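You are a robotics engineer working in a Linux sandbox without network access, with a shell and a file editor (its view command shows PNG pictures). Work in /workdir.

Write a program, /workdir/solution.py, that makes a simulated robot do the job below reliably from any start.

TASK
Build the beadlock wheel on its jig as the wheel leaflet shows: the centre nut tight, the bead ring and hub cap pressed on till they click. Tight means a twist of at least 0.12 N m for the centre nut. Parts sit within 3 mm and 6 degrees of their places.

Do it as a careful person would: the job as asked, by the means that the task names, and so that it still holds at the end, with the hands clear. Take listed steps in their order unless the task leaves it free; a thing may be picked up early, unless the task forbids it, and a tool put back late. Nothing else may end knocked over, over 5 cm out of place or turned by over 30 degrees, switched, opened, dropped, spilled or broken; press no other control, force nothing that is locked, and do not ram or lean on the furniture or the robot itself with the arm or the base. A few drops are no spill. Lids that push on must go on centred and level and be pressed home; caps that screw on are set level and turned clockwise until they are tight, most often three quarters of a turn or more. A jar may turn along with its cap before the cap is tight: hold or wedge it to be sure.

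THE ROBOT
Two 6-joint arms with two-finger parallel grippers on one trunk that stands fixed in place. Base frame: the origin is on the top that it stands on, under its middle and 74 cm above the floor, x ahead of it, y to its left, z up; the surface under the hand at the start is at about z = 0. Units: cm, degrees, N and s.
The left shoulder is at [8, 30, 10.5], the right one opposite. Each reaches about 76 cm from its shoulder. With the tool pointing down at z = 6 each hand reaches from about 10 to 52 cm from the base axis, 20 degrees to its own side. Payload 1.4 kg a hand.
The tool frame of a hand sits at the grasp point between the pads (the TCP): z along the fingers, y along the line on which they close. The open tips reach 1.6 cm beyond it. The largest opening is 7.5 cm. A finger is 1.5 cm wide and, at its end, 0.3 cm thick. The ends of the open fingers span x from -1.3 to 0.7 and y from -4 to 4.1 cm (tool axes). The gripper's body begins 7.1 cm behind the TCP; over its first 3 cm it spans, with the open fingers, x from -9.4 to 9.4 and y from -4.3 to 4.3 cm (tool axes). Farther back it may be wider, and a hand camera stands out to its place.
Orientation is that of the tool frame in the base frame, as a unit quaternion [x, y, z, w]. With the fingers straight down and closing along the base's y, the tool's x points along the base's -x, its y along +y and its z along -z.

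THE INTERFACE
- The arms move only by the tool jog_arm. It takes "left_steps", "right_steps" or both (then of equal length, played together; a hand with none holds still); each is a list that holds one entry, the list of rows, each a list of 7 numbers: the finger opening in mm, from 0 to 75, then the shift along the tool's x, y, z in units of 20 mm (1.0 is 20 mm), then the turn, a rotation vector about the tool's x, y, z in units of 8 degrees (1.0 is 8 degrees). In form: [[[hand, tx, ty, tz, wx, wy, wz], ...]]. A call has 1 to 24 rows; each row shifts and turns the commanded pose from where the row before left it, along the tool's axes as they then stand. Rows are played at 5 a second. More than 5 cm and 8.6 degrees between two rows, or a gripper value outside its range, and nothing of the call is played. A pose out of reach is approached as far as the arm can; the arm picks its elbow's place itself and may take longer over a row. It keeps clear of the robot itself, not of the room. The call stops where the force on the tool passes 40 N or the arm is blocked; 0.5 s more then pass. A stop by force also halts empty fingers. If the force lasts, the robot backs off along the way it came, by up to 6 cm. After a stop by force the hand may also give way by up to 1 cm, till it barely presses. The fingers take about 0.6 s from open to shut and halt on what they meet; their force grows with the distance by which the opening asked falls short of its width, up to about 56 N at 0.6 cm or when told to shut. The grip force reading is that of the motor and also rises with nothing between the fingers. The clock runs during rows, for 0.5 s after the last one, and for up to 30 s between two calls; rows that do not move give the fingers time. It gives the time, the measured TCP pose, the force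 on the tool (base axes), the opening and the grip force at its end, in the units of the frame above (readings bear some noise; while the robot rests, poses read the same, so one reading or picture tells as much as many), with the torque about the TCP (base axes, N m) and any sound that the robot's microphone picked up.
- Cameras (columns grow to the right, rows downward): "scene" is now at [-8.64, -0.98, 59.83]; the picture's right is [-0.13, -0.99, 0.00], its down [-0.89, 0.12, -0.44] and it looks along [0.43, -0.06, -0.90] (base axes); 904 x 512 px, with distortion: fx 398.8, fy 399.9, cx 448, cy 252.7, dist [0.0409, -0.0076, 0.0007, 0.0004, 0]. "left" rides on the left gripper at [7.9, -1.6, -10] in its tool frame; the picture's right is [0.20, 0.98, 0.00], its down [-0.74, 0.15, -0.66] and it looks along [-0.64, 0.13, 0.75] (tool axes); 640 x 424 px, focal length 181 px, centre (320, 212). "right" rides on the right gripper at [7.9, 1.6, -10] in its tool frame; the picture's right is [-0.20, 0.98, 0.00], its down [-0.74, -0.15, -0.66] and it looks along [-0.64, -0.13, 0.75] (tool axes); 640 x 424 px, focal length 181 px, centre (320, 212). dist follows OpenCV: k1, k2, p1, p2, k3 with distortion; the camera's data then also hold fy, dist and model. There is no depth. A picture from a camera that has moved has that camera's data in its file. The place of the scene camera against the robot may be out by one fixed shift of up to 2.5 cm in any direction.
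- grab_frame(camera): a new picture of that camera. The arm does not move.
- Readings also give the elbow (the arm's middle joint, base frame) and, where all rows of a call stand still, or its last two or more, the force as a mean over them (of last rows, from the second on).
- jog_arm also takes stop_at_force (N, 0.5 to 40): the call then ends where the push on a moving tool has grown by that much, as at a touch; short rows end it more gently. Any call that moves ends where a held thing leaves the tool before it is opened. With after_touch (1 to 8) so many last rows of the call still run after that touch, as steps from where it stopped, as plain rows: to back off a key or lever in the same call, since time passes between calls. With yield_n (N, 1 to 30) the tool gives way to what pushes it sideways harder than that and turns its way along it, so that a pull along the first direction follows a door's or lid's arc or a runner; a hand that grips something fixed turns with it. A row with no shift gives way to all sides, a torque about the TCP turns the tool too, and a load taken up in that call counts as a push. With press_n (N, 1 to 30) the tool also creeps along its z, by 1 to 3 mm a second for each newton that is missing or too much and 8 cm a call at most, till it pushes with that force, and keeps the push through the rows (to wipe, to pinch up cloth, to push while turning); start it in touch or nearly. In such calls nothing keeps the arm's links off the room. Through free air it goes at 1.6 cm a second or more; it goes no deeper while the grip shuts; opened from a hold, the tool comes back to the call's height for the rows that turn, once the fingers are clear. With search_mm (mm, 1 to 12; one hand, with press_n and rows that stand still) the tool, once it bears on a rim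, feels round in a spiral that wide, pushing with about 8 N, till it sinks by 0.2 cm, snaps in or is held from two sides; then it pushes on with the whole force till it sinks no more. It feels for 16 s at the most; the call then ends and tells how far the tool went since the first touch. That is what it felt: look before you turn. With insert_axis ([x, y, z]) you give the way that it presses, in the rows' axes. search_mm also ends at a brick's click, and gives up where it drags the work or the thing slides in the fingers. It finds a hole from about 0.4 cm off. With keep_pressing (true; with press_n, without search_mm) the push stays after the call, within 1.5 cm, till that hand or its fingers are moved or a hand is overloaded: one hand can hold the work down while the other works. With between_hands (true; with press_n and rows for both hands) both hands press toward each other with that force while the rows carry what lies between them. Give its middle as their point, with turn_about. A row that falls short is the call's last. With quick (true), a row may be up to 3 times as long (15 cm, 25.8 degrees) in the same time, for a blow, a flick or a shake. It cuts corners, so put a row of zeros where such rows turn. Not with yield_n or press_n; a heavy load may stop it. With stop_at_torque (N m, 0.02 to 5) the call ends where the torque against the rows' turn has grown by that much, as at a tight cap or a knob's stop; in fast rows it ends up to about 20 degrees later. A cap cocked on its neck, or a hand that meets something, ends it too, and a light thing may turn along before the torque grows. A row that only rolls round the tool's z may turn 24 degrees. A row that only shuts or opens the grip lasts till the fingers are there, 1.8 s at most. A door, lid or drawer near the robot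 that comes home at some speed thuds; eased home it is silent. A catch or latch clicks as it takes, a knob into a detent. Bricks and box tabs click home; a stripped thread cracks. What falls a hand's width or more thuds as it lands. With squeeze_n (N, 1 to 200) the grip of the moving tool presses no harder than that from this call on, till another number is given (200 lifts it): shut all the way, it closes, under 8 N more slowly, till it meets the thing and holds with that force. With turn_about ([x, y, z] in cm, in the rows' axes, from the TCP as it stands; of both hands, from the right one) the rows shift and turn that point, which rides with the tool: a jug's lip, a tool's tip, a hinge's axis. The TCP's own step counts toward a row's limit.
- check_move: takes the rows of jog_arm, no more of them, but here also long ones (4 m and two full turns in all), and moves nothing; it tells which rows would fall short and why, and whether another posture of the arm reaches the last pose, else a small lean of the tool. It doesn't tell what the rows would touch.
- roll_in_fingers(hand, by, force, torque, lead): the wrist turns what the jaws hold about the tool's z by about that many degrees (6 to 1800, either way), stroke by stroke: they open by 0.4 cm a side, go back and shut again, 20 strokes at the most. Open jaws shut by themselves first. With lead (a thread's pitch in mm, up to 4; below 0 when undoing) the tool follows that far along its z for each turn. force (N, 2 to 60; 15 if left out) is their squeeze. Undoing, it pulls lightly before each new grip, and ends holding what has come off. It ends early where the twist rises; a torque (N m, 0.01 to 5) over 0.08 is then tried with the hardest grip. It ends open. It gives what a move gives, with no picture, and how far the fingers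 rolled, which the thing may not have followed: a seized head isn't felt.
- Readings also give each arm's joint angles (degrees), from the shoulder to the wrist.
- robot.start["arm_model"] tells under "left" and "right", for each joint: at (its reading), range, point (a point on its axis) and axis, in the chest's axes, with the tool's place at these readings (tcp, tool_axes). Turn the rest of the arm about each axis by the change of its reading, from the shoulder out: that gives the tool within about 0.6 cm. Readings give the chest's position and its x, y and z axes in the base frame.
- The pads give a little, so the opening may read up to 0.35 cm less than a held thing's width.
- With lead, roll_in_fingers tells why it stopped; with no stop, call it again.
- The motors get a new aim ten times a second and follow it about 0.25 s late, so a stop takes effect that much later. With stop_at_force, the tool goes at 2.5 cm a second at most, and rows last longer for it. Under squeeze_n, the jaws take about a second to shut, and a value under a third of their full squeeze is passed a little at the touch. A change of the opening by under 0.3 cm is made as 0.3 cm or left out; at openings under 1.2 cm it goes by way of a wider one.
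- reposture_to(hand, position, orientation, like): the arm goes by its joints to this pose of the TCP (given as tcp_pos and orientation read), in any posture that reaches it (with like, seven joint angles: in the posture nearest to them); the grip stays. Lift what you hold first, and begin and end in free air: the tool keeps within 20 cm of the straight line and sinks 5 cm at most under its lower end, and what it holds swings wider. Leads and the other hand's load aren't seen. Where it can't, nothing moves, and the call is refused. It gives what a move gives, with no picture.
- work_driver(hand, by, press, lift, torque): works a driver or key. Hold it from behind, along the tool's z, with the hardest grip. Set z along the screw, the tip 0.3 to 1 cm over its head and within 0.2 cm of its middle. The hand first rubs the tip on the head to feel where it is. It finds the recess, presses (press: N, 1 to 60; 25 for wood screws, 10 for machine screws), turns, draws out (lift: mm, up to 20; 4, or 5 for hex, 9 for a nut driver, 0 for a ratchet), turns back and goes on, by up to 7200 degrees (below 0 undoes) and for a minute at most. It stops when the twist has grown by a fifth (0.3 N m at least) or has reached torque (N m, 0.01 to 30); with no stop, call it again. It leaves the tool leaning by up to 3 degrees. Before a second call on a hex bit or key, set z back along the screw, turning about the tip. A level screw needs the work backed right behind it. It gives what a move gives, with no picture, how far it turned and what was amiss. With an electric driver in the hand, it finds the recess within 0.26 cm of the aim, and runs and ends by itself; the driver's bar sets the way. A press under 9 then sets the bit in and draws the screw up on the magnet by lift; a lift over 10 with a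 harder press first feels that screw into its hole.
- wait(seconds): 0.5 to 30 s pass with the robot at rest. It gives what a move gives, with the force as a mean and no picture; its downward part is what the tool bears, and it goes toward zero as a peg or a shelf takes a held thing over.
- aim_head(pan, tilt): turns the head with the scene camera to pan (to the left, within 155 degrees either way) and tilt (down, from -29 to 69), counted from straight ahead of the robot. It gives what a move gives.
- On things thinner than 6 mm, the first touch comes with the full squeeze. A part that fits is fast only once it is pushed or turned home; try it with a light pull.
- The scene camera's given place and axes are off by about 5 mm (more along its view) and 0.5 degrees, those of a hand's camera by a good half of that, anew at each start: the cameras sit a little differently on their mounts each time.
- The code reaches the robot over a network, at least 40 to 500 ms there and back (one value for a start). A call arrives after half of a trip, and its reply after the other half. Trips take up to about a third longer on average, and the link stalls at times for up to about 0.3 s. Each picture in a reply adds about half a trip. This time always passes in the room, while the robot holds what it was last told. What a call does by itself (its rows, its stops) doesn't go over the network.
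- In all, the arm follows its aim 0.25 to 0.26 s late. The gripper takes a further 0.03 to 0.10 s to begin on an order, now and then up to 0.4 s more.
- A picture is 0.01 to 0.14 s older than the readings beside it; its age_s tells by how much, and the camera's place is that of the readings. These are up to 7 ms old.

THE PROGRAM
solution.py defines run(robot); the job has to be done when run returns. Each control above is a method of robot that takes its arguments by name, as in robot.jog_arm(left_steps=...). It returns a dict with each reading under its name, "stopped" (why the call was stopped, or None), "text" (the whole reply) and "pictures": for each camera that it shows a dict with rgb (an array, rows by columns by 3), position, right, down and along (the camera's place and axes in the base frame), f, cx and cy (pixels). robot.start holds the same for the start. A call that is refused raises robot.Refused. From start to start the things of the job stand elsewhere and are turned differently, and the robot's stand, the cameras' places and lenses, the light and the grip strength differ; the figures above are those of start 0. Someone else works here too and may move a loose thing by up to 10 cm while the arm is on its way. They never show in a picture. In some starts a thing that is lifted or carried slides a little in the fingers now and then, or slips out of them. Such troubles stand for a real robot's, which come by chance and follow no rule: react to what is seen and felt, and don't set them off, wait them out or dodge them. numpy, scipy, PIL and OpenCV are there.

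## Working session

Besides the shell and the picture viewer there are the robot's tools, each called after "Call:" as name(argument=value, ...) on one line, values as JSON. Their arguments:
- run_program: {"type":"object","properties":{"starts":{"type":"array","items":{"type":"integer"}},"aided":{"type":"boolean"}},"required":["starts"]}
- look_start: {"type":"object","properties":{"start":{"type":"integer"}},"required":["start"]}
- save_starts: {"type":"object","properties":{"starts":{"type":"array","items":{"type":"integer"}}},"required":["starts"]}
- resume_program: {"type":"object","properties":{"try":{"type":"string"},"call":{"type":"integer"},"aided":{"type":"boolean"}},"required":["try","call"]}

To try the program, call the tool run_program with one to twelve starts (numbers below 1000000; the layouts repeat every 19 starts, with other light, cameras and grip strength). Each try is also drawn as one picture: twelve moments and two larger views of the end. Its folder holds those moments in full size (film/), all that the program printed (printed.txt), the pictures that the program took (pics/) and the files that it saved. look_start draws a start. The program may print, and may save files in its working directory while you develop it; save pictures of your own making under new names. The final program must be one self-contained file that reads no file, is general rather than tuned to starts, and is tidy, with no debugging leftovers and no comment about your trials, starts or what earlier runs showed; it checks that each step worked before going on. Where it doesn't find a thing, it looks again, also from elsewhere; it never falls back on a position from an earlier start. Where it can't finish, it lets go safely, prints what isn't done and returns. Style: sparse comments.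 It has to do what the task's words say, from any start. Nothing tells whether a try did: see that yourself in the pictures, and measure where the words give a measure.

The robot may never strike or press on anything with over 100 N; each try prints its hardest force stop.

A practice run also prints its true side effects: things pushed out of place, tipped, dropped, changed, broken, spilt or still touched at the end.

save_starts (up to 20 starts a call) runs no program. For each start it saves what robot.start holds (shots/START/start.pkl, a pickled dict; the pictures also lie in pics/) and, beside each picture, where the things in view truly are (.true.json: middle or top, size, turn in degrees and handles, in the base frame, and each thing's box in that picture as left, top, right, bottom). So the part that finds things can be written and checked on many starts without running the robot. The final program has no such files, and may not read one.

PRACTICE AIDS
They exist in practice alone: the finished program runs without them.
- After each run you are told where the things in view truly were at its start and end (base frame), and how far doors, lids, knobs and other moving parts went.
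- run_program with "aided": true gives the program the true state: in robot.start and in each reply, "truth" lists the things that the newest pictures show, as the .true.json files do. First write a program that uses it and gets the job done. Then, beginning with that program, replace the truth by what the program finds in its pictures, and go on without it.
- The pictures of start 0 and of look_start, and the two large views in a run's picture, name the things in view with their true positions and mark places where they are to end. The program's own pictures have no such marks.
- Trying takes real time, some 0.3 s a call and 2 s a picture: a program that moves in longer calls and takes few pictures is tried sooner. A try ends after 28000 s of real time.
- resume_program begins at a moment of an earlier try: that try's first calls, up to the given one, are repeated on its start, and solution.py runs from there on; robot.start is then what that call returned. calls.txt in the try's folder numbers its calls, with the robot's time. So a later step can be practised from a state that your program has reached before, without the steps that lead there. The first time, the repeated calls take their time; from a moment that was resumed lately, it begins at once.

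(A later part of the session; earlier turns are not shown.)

View /workdir/v/a.png

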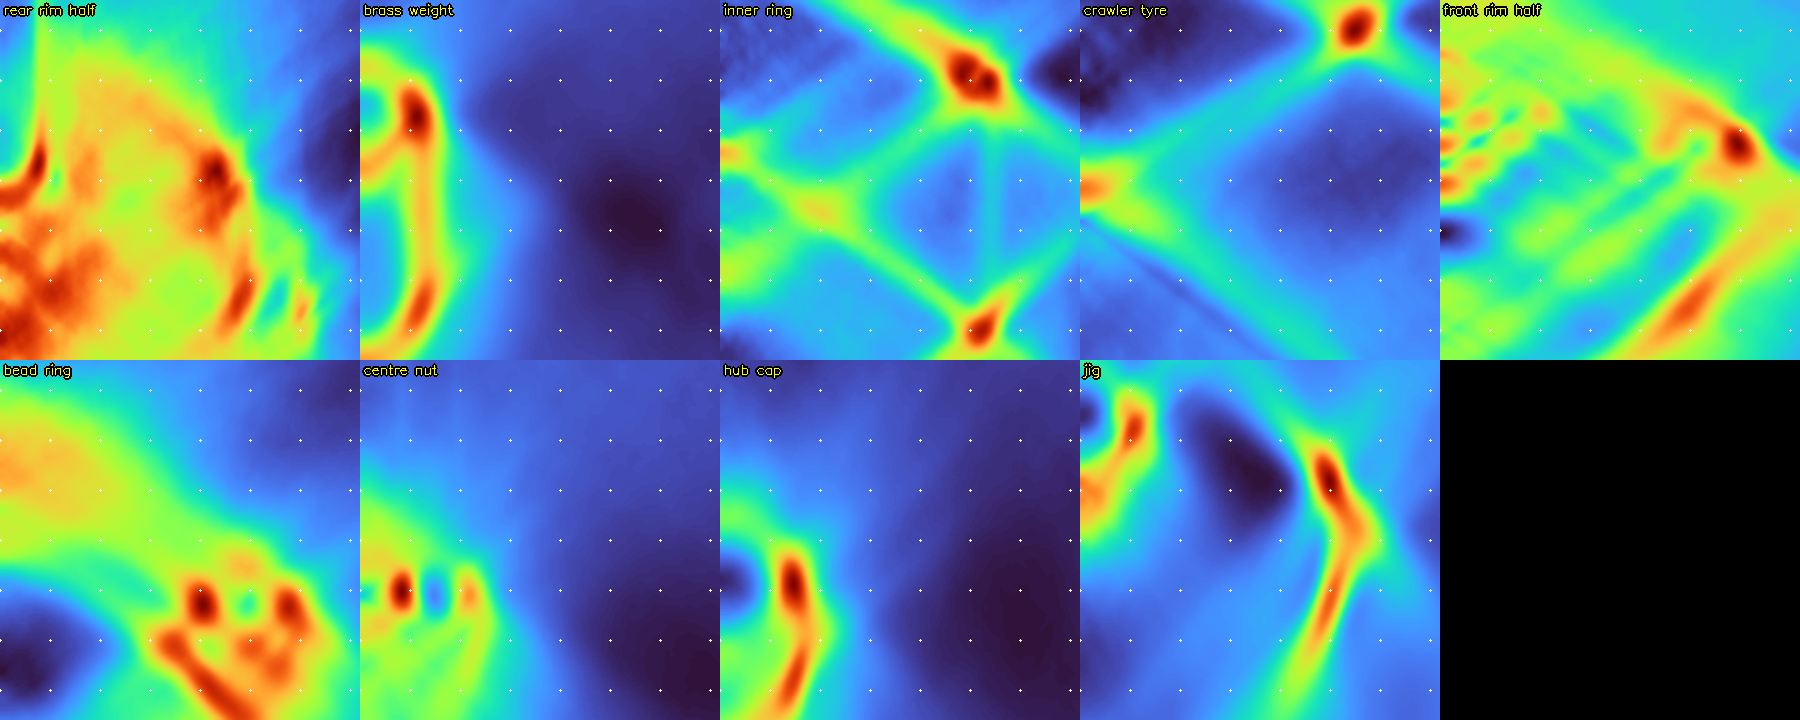

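```bash
cd /workdir && ls && cat src/a_geometry.py src/c_vision.py
```

```text
dev
pics
runs
shots
solution.py
src
start0
v
"""Builds the beadlock wheel on its jig. Lengths are in cm, angles in degrees, in the base frame."""
import itertools

import cv2
import numpy as np
from scipy.spatial import ConvexHull
from scipy.spatial.transform import Rotation

AHEAD, LEFT, UP = np.eye(3)


class Failure(Exception):
    """A step did not work."""


# ---------------------------------------------------------------- geometry

def norm(v):
    return np.linalg.norm(v, axis=-1)


def unit(v):
    v = np.asarray(v, float)
    return v / np.maximum(norm(v), 1e-9)[..., None]


def wrap(angle, period=360):
    return (angle + period / 2) % period - period / 2


def heading(v):
    return np.degrees(np.arctan2(v[1], v[0]))


def frame(position=(0, 0, 0), turn=(0, 0, 0)):
    """A pose from a position and a rotation vector or matrix."""
    pose = np.eye(4)
    pose[:3, :3] = turn if np.ndim(turn) == 2 else cv2.Rodrigues(np.radians(np.asarray(turn, float)))[0]
    pose[:3, 3] = position
    return pose


def inverse(pose):
    return frame(-pose[:3, :3].T @ pose[:3, 3], pose[:3, :3].T)


def apply(pose, points):
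    return np.asarray(points, float) @ pose[:3, :3].T + pose[:3, 3]


def nudged(pose, shift=(0, 0, 0), turn=(0, 0, 0)):
    """The pose shifted, and turned about its own origin, in base axes."""
    return frame(pose[:3, 3] + shift, frame(turn=turn)[:3, :3] @ pose[:3, :3])


def difference(pose, reference):
    """The shift and turn that nudge the reference into the pose."""
    turn = Rotation.from_matrix(pose[:3, :3] @ reference[:3, :3].T).as_rotvec(degrees=True)
    return pose[:3, 3] - reference[:3, 3], turn


def tilt_of(pose):
    return np.degrees(np.arccos(np.clip(pose[2, 2], -1, 1)))


def compass(count, phase=0):
    angles = np.radians(phase + np.arange(count) * 360 / count)
    return np.stack([np.cos(angles), np.sin(angles), np.zeros(count)], axis=1)


def grid(reach, step):
    """Level offsets that fill a disc."""
    ticks = np.arange(-int(reach / step), int(reach / step) + 1) * step
    offsets = np.stack(np.meshgrid(ticks, ticks, [0.0]), axis=-1).reshape(-1, 3)
    return offsets[norm(offsets) <= reach + 1e-6]


class Shape:
    """A solid made of upright tubes, each (x, y, bore radius, outer radius, bottom, top)."""

    def __init__(self, *tubes):
        self.tubes = np.array(tubes, float)
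        self.radius = (norm(self.tubes[:, :2]) + self.tubes[:, 3]).max()
        self.height = self.tubes[:, 5].max()

    def hides(self, eye, points, shrink=0.02):
        hidden = np.zeros(len(points), bool)
        rays = points - eye
        rise = np.where(np.abs(rays[:, 2]) < 1e-9, 1e-9, rays[:, 2])
        for x, y, bore, outer, bottom, top in self.tubes:
            ends = (np.array([[bottom + shrink], [top - shrink]]) - eye[2]) / rise
            first, last = np.clip(ends.min(0), 0, 1), np.clip(ends.max(0), 0, 1)
            start, flat = eye[:2] - (x, y), rays[:, :2]
            closest = np.clip(-(flat @ start) / np.maximum((flat ** 2).sum(1), 1e-9), first, last)
            near, enter, leave = (norm(start + flat * t[:, None]) for t in (closest, first, last))
            hidden |= (last > first) & (near < outer - shrink) & (np.maximum(enter, leave) > bore + shrink)
        return hidden

    def outline(self, eye, spacing):
        """Points and tangents of the edges that can be seen from the eye."""
        points, tangents = [], []
        for x, y, bore, outer, bottom, top in self.tubes:
            for radius, z in itertools.product((outer, bore) if bore else (outer,), (bottom, top)):
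                spokes = compass(max(12, int(6.3 * radius / spacing)))
                points.append(spokes * radius + (x, y, z))
                tangents.append(np.cross(UP, spokes))
            toward = eye[:2] - (x, y)
            if norm(toward) > 1.5 * outer:
                heights = np.arange(bottom + spacing, top - spacing / 2, 1.5 * spacing)
                for side in (-1, 1):
                    spoke = compass(1, heading(toward) + side * np.degrees(np.arccos(outer / norm(toward))))
                    points.append(spoke * outer + (x, y, 0) + heights[:, None] * UP)
                    tangents.append(np.tile(UP, (len(heights), 1)))
        points, tangents = np.vstack(points), np.vstack(tangents)
        seen = ~self.hides(eye, points)
        return points[seen], tangents[seen]


class Hull:
    """A convex solid."""

    def __init__(self, corners):
        self.planes = ConvexHull(corners).equations

    def hides(self, eye, points, grow=0.06):
        height = self.planes[:, :3] @ eye + self.planes[:, 3] - grow
        slope = (points - eye) @ self.planes[:, :3].T
        crossing = -height / np.where(slope == 0, 1e-9, slope)
        first = np.where(slope < 0, crossing, 0).max(1)
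        return first < np.minimum(np.where(slope >= 0, crossing, 1).min(1), 1)


# ---------------------------------------------------------------- pictures

class View:
    """A picture, the pose of its camera (right, down, along) and the solids that block its sight."""

    def __init__(self, picture, pose, blockers=()):
        rgb = np.ascontiguousarray(picture["rgb"])
        self.focal = np.array([picture["f"], picture.get("fy", picture["f"])])
        self.centre = np.array([picture["cx"], picture["cy"]]) - 0.5
        if picture.get("dist") is not None:
            lens = np.array([[self.focal[0], 0, self.centre[0]], [0, self.focal[1], self.centre[1]], [0, 0, 1]])
            rgb = cv2.undistort(rgb, lens, np.array(picture["dist"], float))
        self.image = cv2.GaussianBlur(rgb.astype(np.float32), (0, 0), 0.6)
        self.size = np.array(rgb.shape[1::-1])
        self.pose, self.blockers = pose, list(blockers)

    @staticmethod
    def reported_pose(picture):
        axes = np.array([picture["right"], picture["down"], picture["along"]], float).T
        return frame(picture["position"], Rotation.from_matrix(axes).as_matrix())

    @property
    def eye(self):
        return self.pose[:3, 3]

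    def project(self, points):
        local = (points - self.eye) @ self.pose[:3, :3]
        return local[..., :2] / np.maximum(local[..., 2:], 0.1) * self.focal + self.centre

    def on_level(self, pixels, z):
        flat = (np.asarray(pixels, float) - self.centre) / self.focal
        rays = np.concatenate([flat, np.ones_like(flat[..., :1])], axis=-1) @ self.pose[:3, :3].T
        return self.eye + rays * (z - self.eye[2]) / np.minimum(rays[..., 2:], -1e-3)

    def pixel_size(self, point):
        return max((point - self.eye) @ self.pose[:3, 2], 2.0) / self.focal[0]

    def sample(self, pixels, image=None):
        image = self.image if image is None else image
        flat = pixels.reshape(-1, 2).astype(np.float32)
        rows = np.resize(flat, (len(flat) // 512 + 1, 512, 2))
        values = cv2.remap(image, rows, None, cv2.INTER_LINEAR, borderMode=cv2.BORDER_REPLICATE)
        return values.reshape(-1, *image.shape[2:])[:len(flat)].reshape(pixels.shape[:-1] + image.shape[2:])

    def shows(self, points, blockers=()):
        pixels = self.project(points)
        seen = ((pixels > 3) & (pixels < self.size - 4)).all(1)
        for solid, pose in self.blockers + list(blockers):
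            back = inverse(pose)
            seen &= ~solid.hides(apply(back, self.eye), apply(back, points))
        return seen

    def edges(self, shape, pose, blockers=(), gap=2.0):
        """The shape's visible edge points in its own frame, with their pixels and normals in the picture."""
        local, tangents = shape.outline(apply(inverse(pose), self.eye), gap * self.pixel_size(pose[:3, 3]))
        seen = self.shows(apply(pose, local), blockers)
        local, tangents = local[seen], tangents[seen]
        pixels = self.project(apply(pose, local))
        along = unit(self.project(apply(pose, local + 0.01 * tangents)) - pixels)
        return local, pixels, along[:, ::-1] * (1, -1)

    def contrast(self, pixels, normals):
        a, b = self.sample(pixels + 0.7 * normals), self.sample(pixels - 0.7 * normals)
        return norm(a - b) / np.sqrt((a + b).mean(-1) + 30)

    def agreement(self, pixels, normals):
        """From 0 to 1: how well the picture bears out these edges."""
        across, along = self.contrast(pixels, normals), self.contrast(pixels, normals[..., ::-1] * (1, -1))
        return ((across - along) / (across + along + 0.5)).mean(-1)

    def search(self, shape, pose, offsets, blockers=()):
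        """The best of the pose's shifted copies, and its agreement."""
        local, _, normals = self.edges(shape, pose, blockers)
        if len(local) < 8:
            return pose, 0.0
        skip = len(local) // 130 + 1
        scores = self.agreement(self.project(apply(pose, local[::skip]) + offsets[:, None]), normals[::skip])
        return nudged(pose, offsets[scores.argmax()]), scores.max()

    def nearest_edges(self, pixels, normals, reach):
        """How far along each normal the picture has an edge, and how sure that edge is."""
        steps = np.arange(-reach, reach + 0.01, 0.25)
        contrast = self.contrast(pixels[:, None] + normals[:, None] * steps[:, None], normals[:, None])
        contrast = cv2.GaussianBlur(contrast, (7, 1), 1.5, borderType=cv2.BORDER_REPLICATE)
        peaks = (contrast[:, 1:-1] >= contrast[:, :-2]) & (contrast[:, 1:-1] > contrast[:, 2:])
        best = (contrast[:, 1:-1] * peaks * np.exp(-1.5 * (steps[1:-1] / reach) ** 2)).argmax(1)
        rows = np.arange(len(pixels))
        before, peak, after = (contrast[rows, best + k] for k in range(3))
        fraction = np.clip((before - after) / np.minimum(before - 2 * peak + after, -1e-6) / 2, -1, 1)
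        return steps[best + 1] + 0.25 * fraction, peaks[rows, best] * peak ** 2 / (peak ** 2 + 1)

    def fit(self, shape, pose, spread, prior=None, blockers=()):
        """Fits the shape's pose to the edges. The spread's columns are the shifts and turns expected from the prior."""
        prior = pose if prior is None else prior
        spread = np.diag(spread) if np.ndim(spread) == 1 else spread
        amounts = np.linalg.lstsq(spread, np.concatenate(difference(pose, prior)), rcond=1e-6)[0]
        for reach in (2.5, 2.0, 1.5, 1.5, 1.25, 1.25):
            local, pixels, normals = self.edges(shape, pose, blockers, 1.5)
            if len(local) < 8:
                return pose, 0.0
            misses, weights = self.nearest_edges(pixels, normals, reach)
            weights = weights / (1 + (misses / (0.4 * reach)) ** 2) / 0.6 ** 2
            moved = [self.project(apply(nudged(pose, d[:3], d[3:]), local)) for d in np.eye(6) * 0.01]
            slopes = ((np.array(moved) - pixels) * normals).sum(-1).T / 0.01 @ spread
            stiffness = slopes.T @ (slopes * weights[:, None]) + np.eye(len(amounts))
            amounts += np.linalg.solve(stiffness, slopes.T @ (weights * misses) - amounts)
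            pose = nudged(prior, *(spread @ amounts).reshape(2, 3))
        _, pixels, normals = self.edges(shape, pose, blockers, 1.5)
        return pose, self.agreement(pixels, normals) if len(pixels) else 0.0
```

```bash
cd /workdir && cat dev/lib.py dev/kin.py dev/base0.py dev/explore_common.py dev/mont.py
```

```text
import glob,pickle,sys
import numpy as np
np.set_printoptions(precision=2, suppress=True, linewidth=200)
for _f in sorted(glob.glob('/workdir/src/*.py')): exec(compile(open(_f).read(),_f,'exec'))
def overlay(view,items,size=500,box=None,pad=8,gamma=.7):
    pix=[view.edges(s,p,gap=2)[1] for s,p in items]
    if box is None:
        a=np.vstack(pix); c=(a.min(0)+a.max(0))/2; h=(a.max(0)-a.min(0)).max()/2+pad
    else: c,h=np.array(box[:2]),box[2]
    k=size/2/h; M=np.array([[k,0,size/2-k*c[0]],[0,k,size/2-k*c[1]]])
    im=cv2.warpAffine(view.image,M,(size,size),flags=cv2.INTER_CUBIC); im=(255*(np.clip(im,0,255)/255)**gamma).astype('u1')[...,::-1].copy()
    for px,col in zip(pix,[(255,255,0),(255,0,255),(0,255,0),(0,0,255)]*9):
        for u in px: cv2.circle(im,tuple(np.round((u-c)*k+size/2).astype(int).tolist()),1,col,-1)
    return im
def sheet(ims,cols,out):
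    ims=list(ims)
    while len(ims)%cols: ims.append(ims[0]*0)
    cv2.imwrite(out,np.vstack([np.hstack(ims[i:i+cols]) for i in range(0,len(ims),cols)]))
def label(im,t):
    cv2.putText(im,t,(3,14),0,0.45,(0,0,0),3); cv2.putText(im,t,(3,14),0,0.45,(0,255,255),1); return im
import numpy as np
from scipy.spatial.transform import Rotation as Rot
UP = np.array([0., 0., 1.])
def unit(v):
    v = np.asarray(v, float); return v / np.linalg.norm(v, axis=-1, keepdims=True)
def rot(axis, deg):
    return Rot.from_rotvec(unit(axis) * np.radians(deg)).as_matrix()
def turn_between(a, b, axis):
    a, b = a - axis * (a @ axis), b - axis * (b @ axis)
    return np.degrees(np.arctan2(np.cross(a, b) @ axis, a @ b))
class Kinematics:
    def __init__(self, model, chest):
        used = [0, 1, 3, 4, 5, 6]
        self.at = np.array(model['at'])[used]
        self.limits = np.array(model['range'])[used]
        self.points = np.array(model['point'])[used] + chest
        self.axes = unit(np.array(model['axis'])[used])
        self.tcp = np.array(model['tcp']) + chest
        self.tool = Rot.from_matrix(np.array(model['tool_axes']).T).as_matrix()
        P, A = self.points, self.axes
        k = np.linalg.lstsq(np.c_[A[4], -A[5]], P[5] - P[4], rcond=None)[0]
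        self.wrist = P[5] + k[1] * A[5]
        self.wrist_in_tool = self.tool.T @ (self.wrist - self.tcp)
        self.out = np.cross(A[1], UP)
    def chain(self, q):
        R, t = np.eye(3), np.zeros(3); pts, axes = [], []
        for point, axis, d in zip(self.points, self.axes, q - self.at):
            pts.append(R @ point + t); axes.append(R @ axis)
            S = rot(axis, d)
            R, t = R @ S, R @ (point - S @ point) + t
        return R @ self.tcp + t, R @ self.tool, np.array(pts), np.array(axes)
    def solve(self, p, R):
        P, A, n = self.points, self.axes, self.axes[1]
        w = p + R @ self.wrist_in_tool
        d1 = turn_between(self.out, w - P[0], A[0])
        back = rot(A[0], -d1)
        w, R = back @ (w - P[0]) + P[0], back @ R
        last = R @ self.tool.T @ A[5]
        a5 = unit(np.cross(n, last)) * np.sign(np.cross(n, A[5]) @ A[4])
        pitch = turn_between(A[4], a5, n)
        S = rot(n, pitch)
        d5 = turn_between(S @ A[5], last, a5)
        d6 = turn_between(rot(a5, d5) @ S @ self.tool[:, 0], R[:, 0], last)
        span = w - S @ (self.wrist - P[3]) - P[1]
        upper, fore = P[2] - P[1], P[3] - P[2]
        a, b, c = map(np.linalg.norm, (upper, fore, span))
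        cos = (c * c - a * a - b * b) / (2 * a * b)
        if abs(cos) > 1: return None
        d3 = np.degrees(np.arccos(cos)) - turn_between(upper, fore, n)
        d2 = turn_between(upper + rot(n, d3) @ fore, span, n)
        q = self.at + [d1, d2, d3, pitch - d2 - d3, d5, d6]
        return (q + 180) % 360 - 180
    def margin(self, p, R):
        q = self.solve(p, R)
        return -99 if q is None else min((q - self.limits[:, 0]).min(), (self.limits[:, 1] - q).min())
import numpy as np, pickle, cv2
from scipy.spatial.transform import Rotation as Rot
np.set_printoptions(precision=2, suppress=True, linewidth=200)
DOWN = np.diag([-1., 1., -1.])
def rot(axis, deg):
    a=np.array(axis,float); return Rot.from_rotvec(a/np.linalg.norm(a)*np.radians(deg)).as_matrix()
def down(yaw=0, pitch=0):
    return rot([0,0,1],yaw)@rot([0,1,0],-pitch)@DOWN
class Arm:
    def __init__(s, robot, side):
        s.robot, s.side = robot, side
        s.read(robot.start); s.cp, s.cR = s.p.copy(), s.R.copy(); s.open = 75
    def read(s, r):
        s.r=r
        s.p=np.array(r[s.side+'_tcp_pos']); s.R=Rot.from_quat(r[s.side+'_orientation']).as_matrix()
        s.F=np.array(r[s.side+'_wrist_force']); s.gap=r[s.side+'_finger_gap']; s.q=np.array(r[s.side+'_joint angles'])
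    def rows(s, p0,R0,p,R,step=3.0,n=None):
        rv=Rot.from_matrix(R0.T@R).as_rotvec()
        n=n or max(1,int(np.ceil(max(np.linalg.norm(p-p0)/step, np.degrees(np.linalg.norm(rv))/8))))
        out=[]; Rk=R0
        for k in range(n):
            out.append([s.open,*(Rk.T@(p-p0)/n/2),*(np.degrees(rv)/n/8)])
            Rk=Rk@Rot.from_rotvec(rv/n).as_matrix()
        return out
    def jog(s, rows, **kw):
        r=s.robot.jog_arm(**{s.side+'_steps':[[list(map(float,x)) for x in rows]]},**kw); s.read(r); return r
    def go(s,p,R=None,frm='cmd',step=3.0,**kw):
        p=np.array(p,float); R=s.cR if R is None else R
        rows=s.rows(*((s.cp,s.cR) if frm=='cmd' else (s.p,s.R)),p,R,step)
        for i in range(0,len(rows),24): r=s.jog(rows[i:i+24],**kw)
        s.cp,s.cR=p,R
        0 and print(s.side,'t',r['t'],'go',p,'err',s.p-p,np.degrees(Rot.from_matrix(s.R@R.T).as_rotvec()),'F',s.F,'q',s.q,r['stopped'],list(r['pictures']))
        return r
CAMP={'left':np.array([7.9,-1.6,-10]),'right':np.array([7.9,1.6,-10])}
def mk(robot,side):
    a=Arm(robot,side); a.k=Kinematics(robot.start['arm_model'][side],np.array([0,0,10.5])); return a
def path_ok(a,p,R):
    rv=Rot.from_matrix(a.cR.T@R).as_rotvec()
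    return all(a.k.margin(a.cp+(p-a.cp)*t,a.cR@Rot.from_rotvec(rv*t).as_matrix())>1 for t in np.linspace(0,1,12))
def sgo(a,p,R=None,**kw):
    p=np.array(p,float); R=a.cR if R is None else R
    assert path_ok(a,p,R),(p,a.k.solve(p,R))
    r=a.go(p,R,**kw)
    if r['stopped']: a.cp,a.cR=a.p.copy(),a.R.copy()
    return r
def azim(a,p):
    d=np.array(p)[:2]-a.k.points[0][:2]; return np.degrees(np.arctan2(d[1],d[0]))
def cam_at(a,c,pitch,yaw=None):
    R=down(azim(a,c) if yaw is None else yaw,pitch); return sgo(a,np.array(c)-R@CAMP[a.side],R)
#!/usr/bin/env python3
"""mont.py out cols scale x0,y0,x1,y1|all [gamma=..] files..."""
import sys, cv2, numpy as np, os
out,cols,sc,box=sys.argv[1],int(sys.argv[2]),float(sys.argv[3]),sys.argv[4]
files=sys.argv[5:]; g=1
if files[0].startswith('gamma='): g=float(files.pop(0)[6:])
ims=[]
for f in files:
    im=cv2.imread(f)
    if box!='all':
        x0,y0,x1,y1=map(int,box.split(',')); im=im[y0:y1,x0:x1]
    im=cv2.resize(im,None,fx=sc,fy=sc,interpolation=cv2.INTER_CUBIC if sc>1 else cv2.INTER_AREA)
    im=(255*(im/255.)**g).astype(np.uint8)
    p=f.split('/'); lab=(p[1].split('start')[-1]+':' if p[0]=='runs' else p[1]+':' if p[0]=='shots' else '')+p[-1][:-4]
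    cv2.putText(im,lab,(3,14),0,0.5,(0,0,0),3); cv2.putText(im,lab,(3,14),0,0.5,(0,255,255),1)
    ims.append(im)
h=max(i.shape[0] for i in ims); w=max(i.shape[1] for i in ims)
W=np.zeros((h*-(-len(ims)//cols),w*cols,3),np.uint8)
for k,im in enumerate(ims): W[k//cols*h:k//cols*h+im.shape[0],k%cols*w:k%cols*w+im.shape[1]]=im
cv2.imwrite(out,W); print(W.shape)
```

```bash
cd /workdir && cat dev/ba.py dev/fitmodel.py dev/geo2.py; ls runs shots/0 shots/0/pics
```

```text
import sys,pickle,cv2,numpy as np
sys.path.insert(0,'/workdir/dev')
from kin import *
from scipy.optimize import least_squares
from scipy.sparse import lil_matrix
np.set_printoptions(precision=2, suppress=True, linewidth=200)
F=180.8; C0=np.array([319.5,211.5])
def pose(p): return Rot.from_matrix(np.array([p['right'],p['down'],p['along']]).T).as_matrix(), np.array(p['position'])
def proj(R,o,X):
    c=(X-o)@R; return c[...,:2]/c[...,2:]*F+C0
def ray(R,uv): return unit(np.concatenate([(uv-C0)/F,np.ones(uv.shape[:-1]+(1,))],-1)@R.T)
def warp(im,R,o,X):
    c=(X-o)@R; uv=(c[...,:2]/np.maximum(c[...,2:],.1)*F+C0).astype('f'); return cv2.remap(im,uv[...,0],uv[...,1],cv2.INTER_CUBIC),uv
SC=np.array([[a*3.3,b*4.8,.85] for a in(1,-1) for b in (1,-1)])
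def jig(p,J):
    R,o=pose(p); im=p['rgb'].astype('f')
    g=((im[...,1]>1.15*im[...,0])&(im[...,1]>1.3*im[...,2])&(im[...,1]>25)).astype('u1')
    n,l,st,ce=cv2.connectedComponentsWithStats(g)
    if n<2: return {}
    k=1+st[1:,4].argmax()
    if st[k,4]<200: return {}
    d=ray(R,ce[k]); c=o+d*(2-o[2])/d[2]; c[2]=0
    out={}; gr=im.mean(2)
    for i,s in enumerate(SC):
        u=np.arange(-30,31)*.05; X,Y=np.meshgrid(u,u)
        w,uv=warp(gr,R,o,c+s+np.dstack([X,Y,0*X]))
        t=(np.hypot(X,Y)>.37).astype('f')[19:42,19:42]
        m=cv2.matchTemplate(w,cv2.GaussianBlur(t,(0,0),1),cv2.TM_CCOEFF_NORMED); _,v,_,(x,y)=cv2.minMaxLoc(m)
        if v>.8 and 0<x<38 and 0<y<38:
            f=lambda a:(a[0]-a[2])/2/(a[0]-2*a[1]+a[2])
            out[i]=proj(R,o,c+s+[(x-19+f(m[y,x-1:x+2]))*.05,(y-19+f(m[y-1:y+2,x]))*.05,0])
    return out
def run(path):
    log,start=pickle.load(open(path+'/log.pkl','rb'))
    J=np.array([24.7,-2.1,0]); obs=[]; pts=list(J+SC)
    sift=cv2.SIFT_create(1500,contrastThreshold=.02); feats=[]
    s,y=np.meshgrid(np.arange(32,-2,-.12),np.arange(75,-27,-.12),indexing='ij')
    a=np.radians(25); X=np.dstack([49+s*np.sin(a),y,s*np.cos(a)])
    for i,e in enumerate(log):
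        for k,uv in jig(e['pic'],J).items(): obs.append((i,k,*uv))
        R,o=pose(e['pic']); g=cv2.cvtColor(e['pic']['rgb'],cv2.COLOR_RGB2GRAY)
        w,uv=warp(g,R,o,X)
        kp,de=sift.detectAndCompute(w,None); xy=np.array([k.pt for k in kp],'f').reshape(-1,2)
        feats.append((xy,de,cv2.remap(uv,xy[:,:1],xy[:,1:],cv2.INTER_LINEAR)[:,0] if len(xy) else None))
    bf=cv2.BFMatcher()
    order=np.argsort([-len(f[0]) for f in feats])
    for r in order[:20:2]:
        tr={}
        for i,f in enumerate(feats):
            if i==r or len(f[0])<10: continue
            m=[a for a,b in bf.knnMatch(feats[r][1],f[1],k=2) if a.distance<.7*b.distance]
            if len(m)<10: continue
            H,ok=cv2.findHomography(feats[r][0][[a.queryIdx for a in m]],f[0][[a.trainIdx for a in m]],cv2.RANSAC,2.)
            if ok.sum()<10: continue
            for a,k in zip(m,ok.ravel()):
                if k: tr.setdefault(a.queryIdx,[]).append((i,f[2][a.trainIdx]))
        for q,t in sorted(tr.items(),key=lambda kv:-len(kv[1]))[:90]:
            if len(t)<5: continue
            x,y=feats[r][0][q].astype(int); pts.append(X[y,x])
            for i,uv in t+[(r,feats[r][2][q])]: obs.append((i,len(pts)-1,*uv))
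    obs=np.array(obs); pts=np.array(pts); ci,pi=obs[:,0].astype(int),obs[:,1].astype(int); n=len(log)
    Rs=np.array([pose(e['pic'])[0] for e in log]); os_=np.array([pose(e['pic'])[1] for e in log]); R0,o0=Rs.copy(),os_.copy()
    import scipy.sparse as sp, scipy.sparse.linalg as sl
    for it in range(30):
        c=np.einsum('ni,nij->nj',pts[pi]-os_[ci],Rs[ci]); res=obs[:,2:]-(c[:,:2]/c[:,2:]*F+C0)
        D=np.zeros((len(c),2,3)); D[:,0,0]=D[:,1,1]=F/c[:,2]; D[:,:,2]=-F*c[:,:2]/c[:,2:]**2
        Dw=D@Rs[ci].transpose(0,2,1); v=pts[pi]-os_[ci]
        Jr=np.cross(Dw,v[:,None,:])
        sc=max(.4,20*.6**it); w=np.where(pi<4,3,1)/np.sqrt(1+(np.linalg.norm(res,axis=1)/sc)**2)/.3
        vals=np.concatenate([-Dw,Jr,Dw],2)*w[:,None,None]
        cols=np.concatenate([ci[:,None]*6+np.arange(6),n*6+pi[:,None]*3+np.arange(3)],1)[:,None,:].repeat(2,1)
        A=sp.csr_matrix((vals.ravel(),(np.arange(2*len(c)).repeat(9),cols.ravel())),shape=(2*len(c),6*n+3*len(pts)))
        pw=np.r_[np.tile([.3]*3+[1]*3,n),np.tile([30,30,1e5],4),np.full(3*len(pts)-12,1e-3)]
        pr=np.r_[np.c_[o0-os_,Rot.from_matrix(R0@Rs.transpose(0,2,1)).as_rotvec()].ravel(),(J+SC-pts[:4]).ravel(),np.zeros(3*len(pts)-12)]
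        d=sl.spsolve((A.T@A+sp.diags(pw)).tocsc(),A.T@(res*w[:,None]).ravel()+pw*pr)
        dc=d[:6*n].reshape(n,6); os_+=dc[:,:3]; Rs=Rot.from_rotvec(dc[:,3:]).as_matrix()@Rs; pts+=d[6*n:].reshape(-1,3)
    print('med res',np.median(np.abs(res)),np.median(np.abs(res[pi<4])),len(obs)); print(pts[:4]-J)
    for i,e in enumerate(log): e['R'],e['o'],e['ns'],e['nf']=Rs[i],os_[i],int((pi[ci==i]<4).sum()),int((ci==i).sum())
    pickle.dump((log,start),open(path+'/ba.pkl','wb'))
if __name__=='__main__':
    for p in sys.argv[1:]: run(p)
import sys; sys.path.insert(0,'dev')
from ba import *
def fit(path,terms,verbose=False):
  log,start=pickle.load(open(path+'/ba.pkl','rb'))
  rows=[];ys=[];names=None;meta=[]
  prev={}
  for e in log:
    sd=e['side']; q=np.array(e['r'][sd+'_joint angles'])[[0,1,3,4,5,6]]; dq=q-prev.get(sd,q); prev[sd]=q
    if e['nf']<40 or e['n'].startswith('open'): continue
    k=Kinematics(start['arm_model'][sd],np.array([0,0,10.5]))
    R,o=pose(e['pic']); p,T,P,A=k.chain(q)
    y=np.r_[e['o']-o,Rot.from_matrix(e['R']@R.T).as_rotvec()]
    turn=lambda a,c: np.r_[np.cross(a,o-c),a]*np.pi/180
    shift=lambda a: np.r_[a,0,0,0]
    cols={}
    cols['off']=[turn(A[j],P[j]) for j in range(6)]
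    cols['camt']=[shift(T[:,j]) for j in range(3)]
    cols['camr']=[turn(T[:,j],o) for j in range(3)]
    ms=[(1,(P[1]+P[2])/2,1.4),(2,(P[2]+P[3])/2,1.0),(3,P[4],.45),(4,P[5],.4),(5,p+T@[-3,0,-8],.8)]
    tq=[sum(np.cross(c-P[j],[0,0,-m*.0981])@A[j] for l,c,m in ms if l>=j) for j in range(6)]
    cols['sag']=[turn(A[j],P[j])*tq[j] for j in range(1,5)]
    cols['lash']=[turn(A[j],P[j])*np.clip(dq[j],-1,1) for j in range(6)]
    cols['gl']=[turn(A[j],P[j])*np.tanh(tq[j]/.05) for j in (3,4,5)]
    cols['base']=[turn(np.eye(3)[j],P[0]) for j in range(2)]
    cols['baset']=[shift(np.eye(3)[j]) for j in range(3)]
    cols['len']=[shift(unit(P[2]-P[1])),shift(unit(P[3]-P[2]))]
    c=np.array(sum((cols[t] for t in terms),[])).T; names=[(t,len(cols[t])) for t in terms]
    g=np.array([shift(a) for a in np.eye(3)]+[turn(a,np.array([25,0,0])) for a in np.eye(3)]+[shift(o-[25,0,0])*.01]).T
    rows.append(np.c_[g,c*(sd=='right'),c*(sd=='left')]); ys.append(y); meta.append(e)
  W=np.array([1/.05]*3+[57.3/.1]*3)
  A=np.vstack([r*W[:,None] for r in rows]); y=np.concatenate([v*W for v in ys])
  sig={'off':3,'camt':.3,'camr':.3,'sag':.5,'lash':.3,'gl':.3,'base':.5,'baset':.3,'len':.2}
  s=np.r_[[50]*7,[sig[t] for t,n in names for _ in range(n)]*2]
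  x=np.linalg.solve(A.T@A+np.diag(1/s**2),A.T@y)
  res=(y-A@x).reshape(-1,6)/W*[10,10,10,57.3,57.3,57.3]
  print(terms,'rms mm,deg',res.std(0),'gauge',x[:7]); i=7
  if verbose:
   for sd in 'RL':
    print('  ',sd,end=' ')
    for t,n in names: print(t,x[i:i+n],end=' '); i+=n
    print()
for p in sys.argv[1:]:
  fit(p,['off','camt','camr'],1)
  fit(p,['off','camt','camr','sag'],1)
  fit(p,['off','camt','camr','sag','lash'])
  fit(p,['off','camt','camr','sag','lash','gl'],1)
  fit(p,['off','camt','camr','sag','lash','gl','base','baset','len'],1)
from lib import *
import ba
def load(s):
    log,start=pickle.load(open(f'/workdir/runs/007_start{s}/ba.pkl','rb'))
    log=[e for e in log if e['nf']>40]
    A=np.zeros((4,3,3)); b=np.zeros((4,3))
    for e in log:
        e['sc']=ba.jig(e['pic'],0)
        for k,uv in e['sc'].items():
            d=ba.ray(e['R'],uv); M=np.eye(3)-np.outer(d,d); A[k]+=M; b[k]+=M@e['o']
    X=np.linalg.solve(A,b[...,None])[...,0]; Y=np.array([[a*3.4,b*4.4,0] for a in(1,-1) for b in (1,-1)])
    Xc=X-X.mean(0); R=Rotation.align_vectors(Y,Xc)[0].as_matrix(); k=np.sqrt((Y**2).sum()/(Xc**2).sum())
    print('screws',(k*Xc@R.T).round(3).tolist())
    for e in log: e['P']=frame(k*R@(e['o']-X.mean(0))+[24.7,-2.1,.85],R@e['R']); e['v']=View(e['pic'],e['P'])
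    return log,start
if __name__=='__main__':
  maps={}
  for s in (4,6):
    log,start=load(s); vs=[e['v'] for e in log if e['n']=='rand']
    S={'brass weight':Shape((0,0,0,.6,0,2.2)),'inner ring':Shape((0,0,2.45,2.65,0,2.6)),'bead ring':Shape((0,0,2,2.85,.3,.8)),'front rim half':Shape((0,0,2.2,2.95,1.7,2)),'rear rim half':Shape((0,0,0,3,0,.3),(0,0,2.2,2.4,.3,1.8),(0,0,0,.38,1,6.6)),'centre nut':Shape((0,0,.4,1,.2,1)),'hub cap':Shape((0,0,0,.75,0,1.1)),'crawler tyre':Shape((0,0,2.75,6,0,4)),'jig':Shape((0,0,0,2.4,.8,2.3))}
    for t in start['truth']+[dict(name='jig',centre=[24.7,-2.1,0])]:
        if t['name'] not in S: continue
        sh=S[t['name']]; P=frame([*t['centre'][:2],0]); use=[v for v in vs if norm(v.eye-P[:3,3])<36 and v.shows(P[None,:3,3])[0] and (v.project(P[:3,3])[1]<200 or abs(v.project(P[:3,3])[0]-320)>150)]
        if len(use)<5: continue
        if t['name']!='jig':
          for off in (grid(1,.08),grid(.1,.015)):
            tot=0
            for v in use:
                l,_,n=v.edges(sh,P); tot=tot+v.agreement(v.project(apply(P,l)+off[:,None]),n)
            P=nudged(P,off[tot.argmax()])
        print(s,t['name'],t['centre'][:2],P[:2,3]-t['centre'][:2],len(use))
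        r,z=np.meshgrid(np.arange(0,3.6,.025),np.arange(-.3,3.3,.025)+(t['name']=='crawler tyre')*1); c=compass(40); m=0
        for v in use:
            X=P[:3,3]+r[...,None,None]*c+z[...,None,None]*UP
            n=unit(v.project(P[:3,3]+c+UP+.01*np.cross(UP,c))-v.project(P[:3,3]+c+UP))[:,::-1]*(1,-1)
            m=m+np.sqrt(v.contrast(v.project(X),n)).mean(-1)
        maps[t['name']]=maps.get(t['name'],0)+m
  ims=[]
  for n,m in maps.items():
    from scipy.ndimage import maximum_filter
    pk=np.argwhere((m==maximum_filter(m,9))&(m>np.percentile(m,75))); print(n,[(round(j*.025,2),round(i*.025-.3,2)) for i,j in pk.tolist()])
    im=cv2.applyColorMap(cv2.resize((255*(m-m.min())/np.ptp(m)).astype('u1')[::-1],(360,360)),cv2.COLORMAP_TURBO)
    for i in range(0,360,50):
        for j in range(30,360,50): cv2.circle(im,(i,j),1,(255,255,255),-1)
    ims.append(label(im,n))
  sheet(ims,5,'/workdir/v/a.png')
runs:
002_start0
003_start0
004_start1
004_start2
005_start1
005_start9
006_start17
006_start9
007_start4
007_start6
008_start2
009_start2

shots/0:
pics
start.pkl

shots/0/pics:
000_left.json
000_left.png
000_left.true.json
000_right.json
000_right.png
000_right.true.json
000_scene.json
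000_scene.png
000_scene.true.json
```

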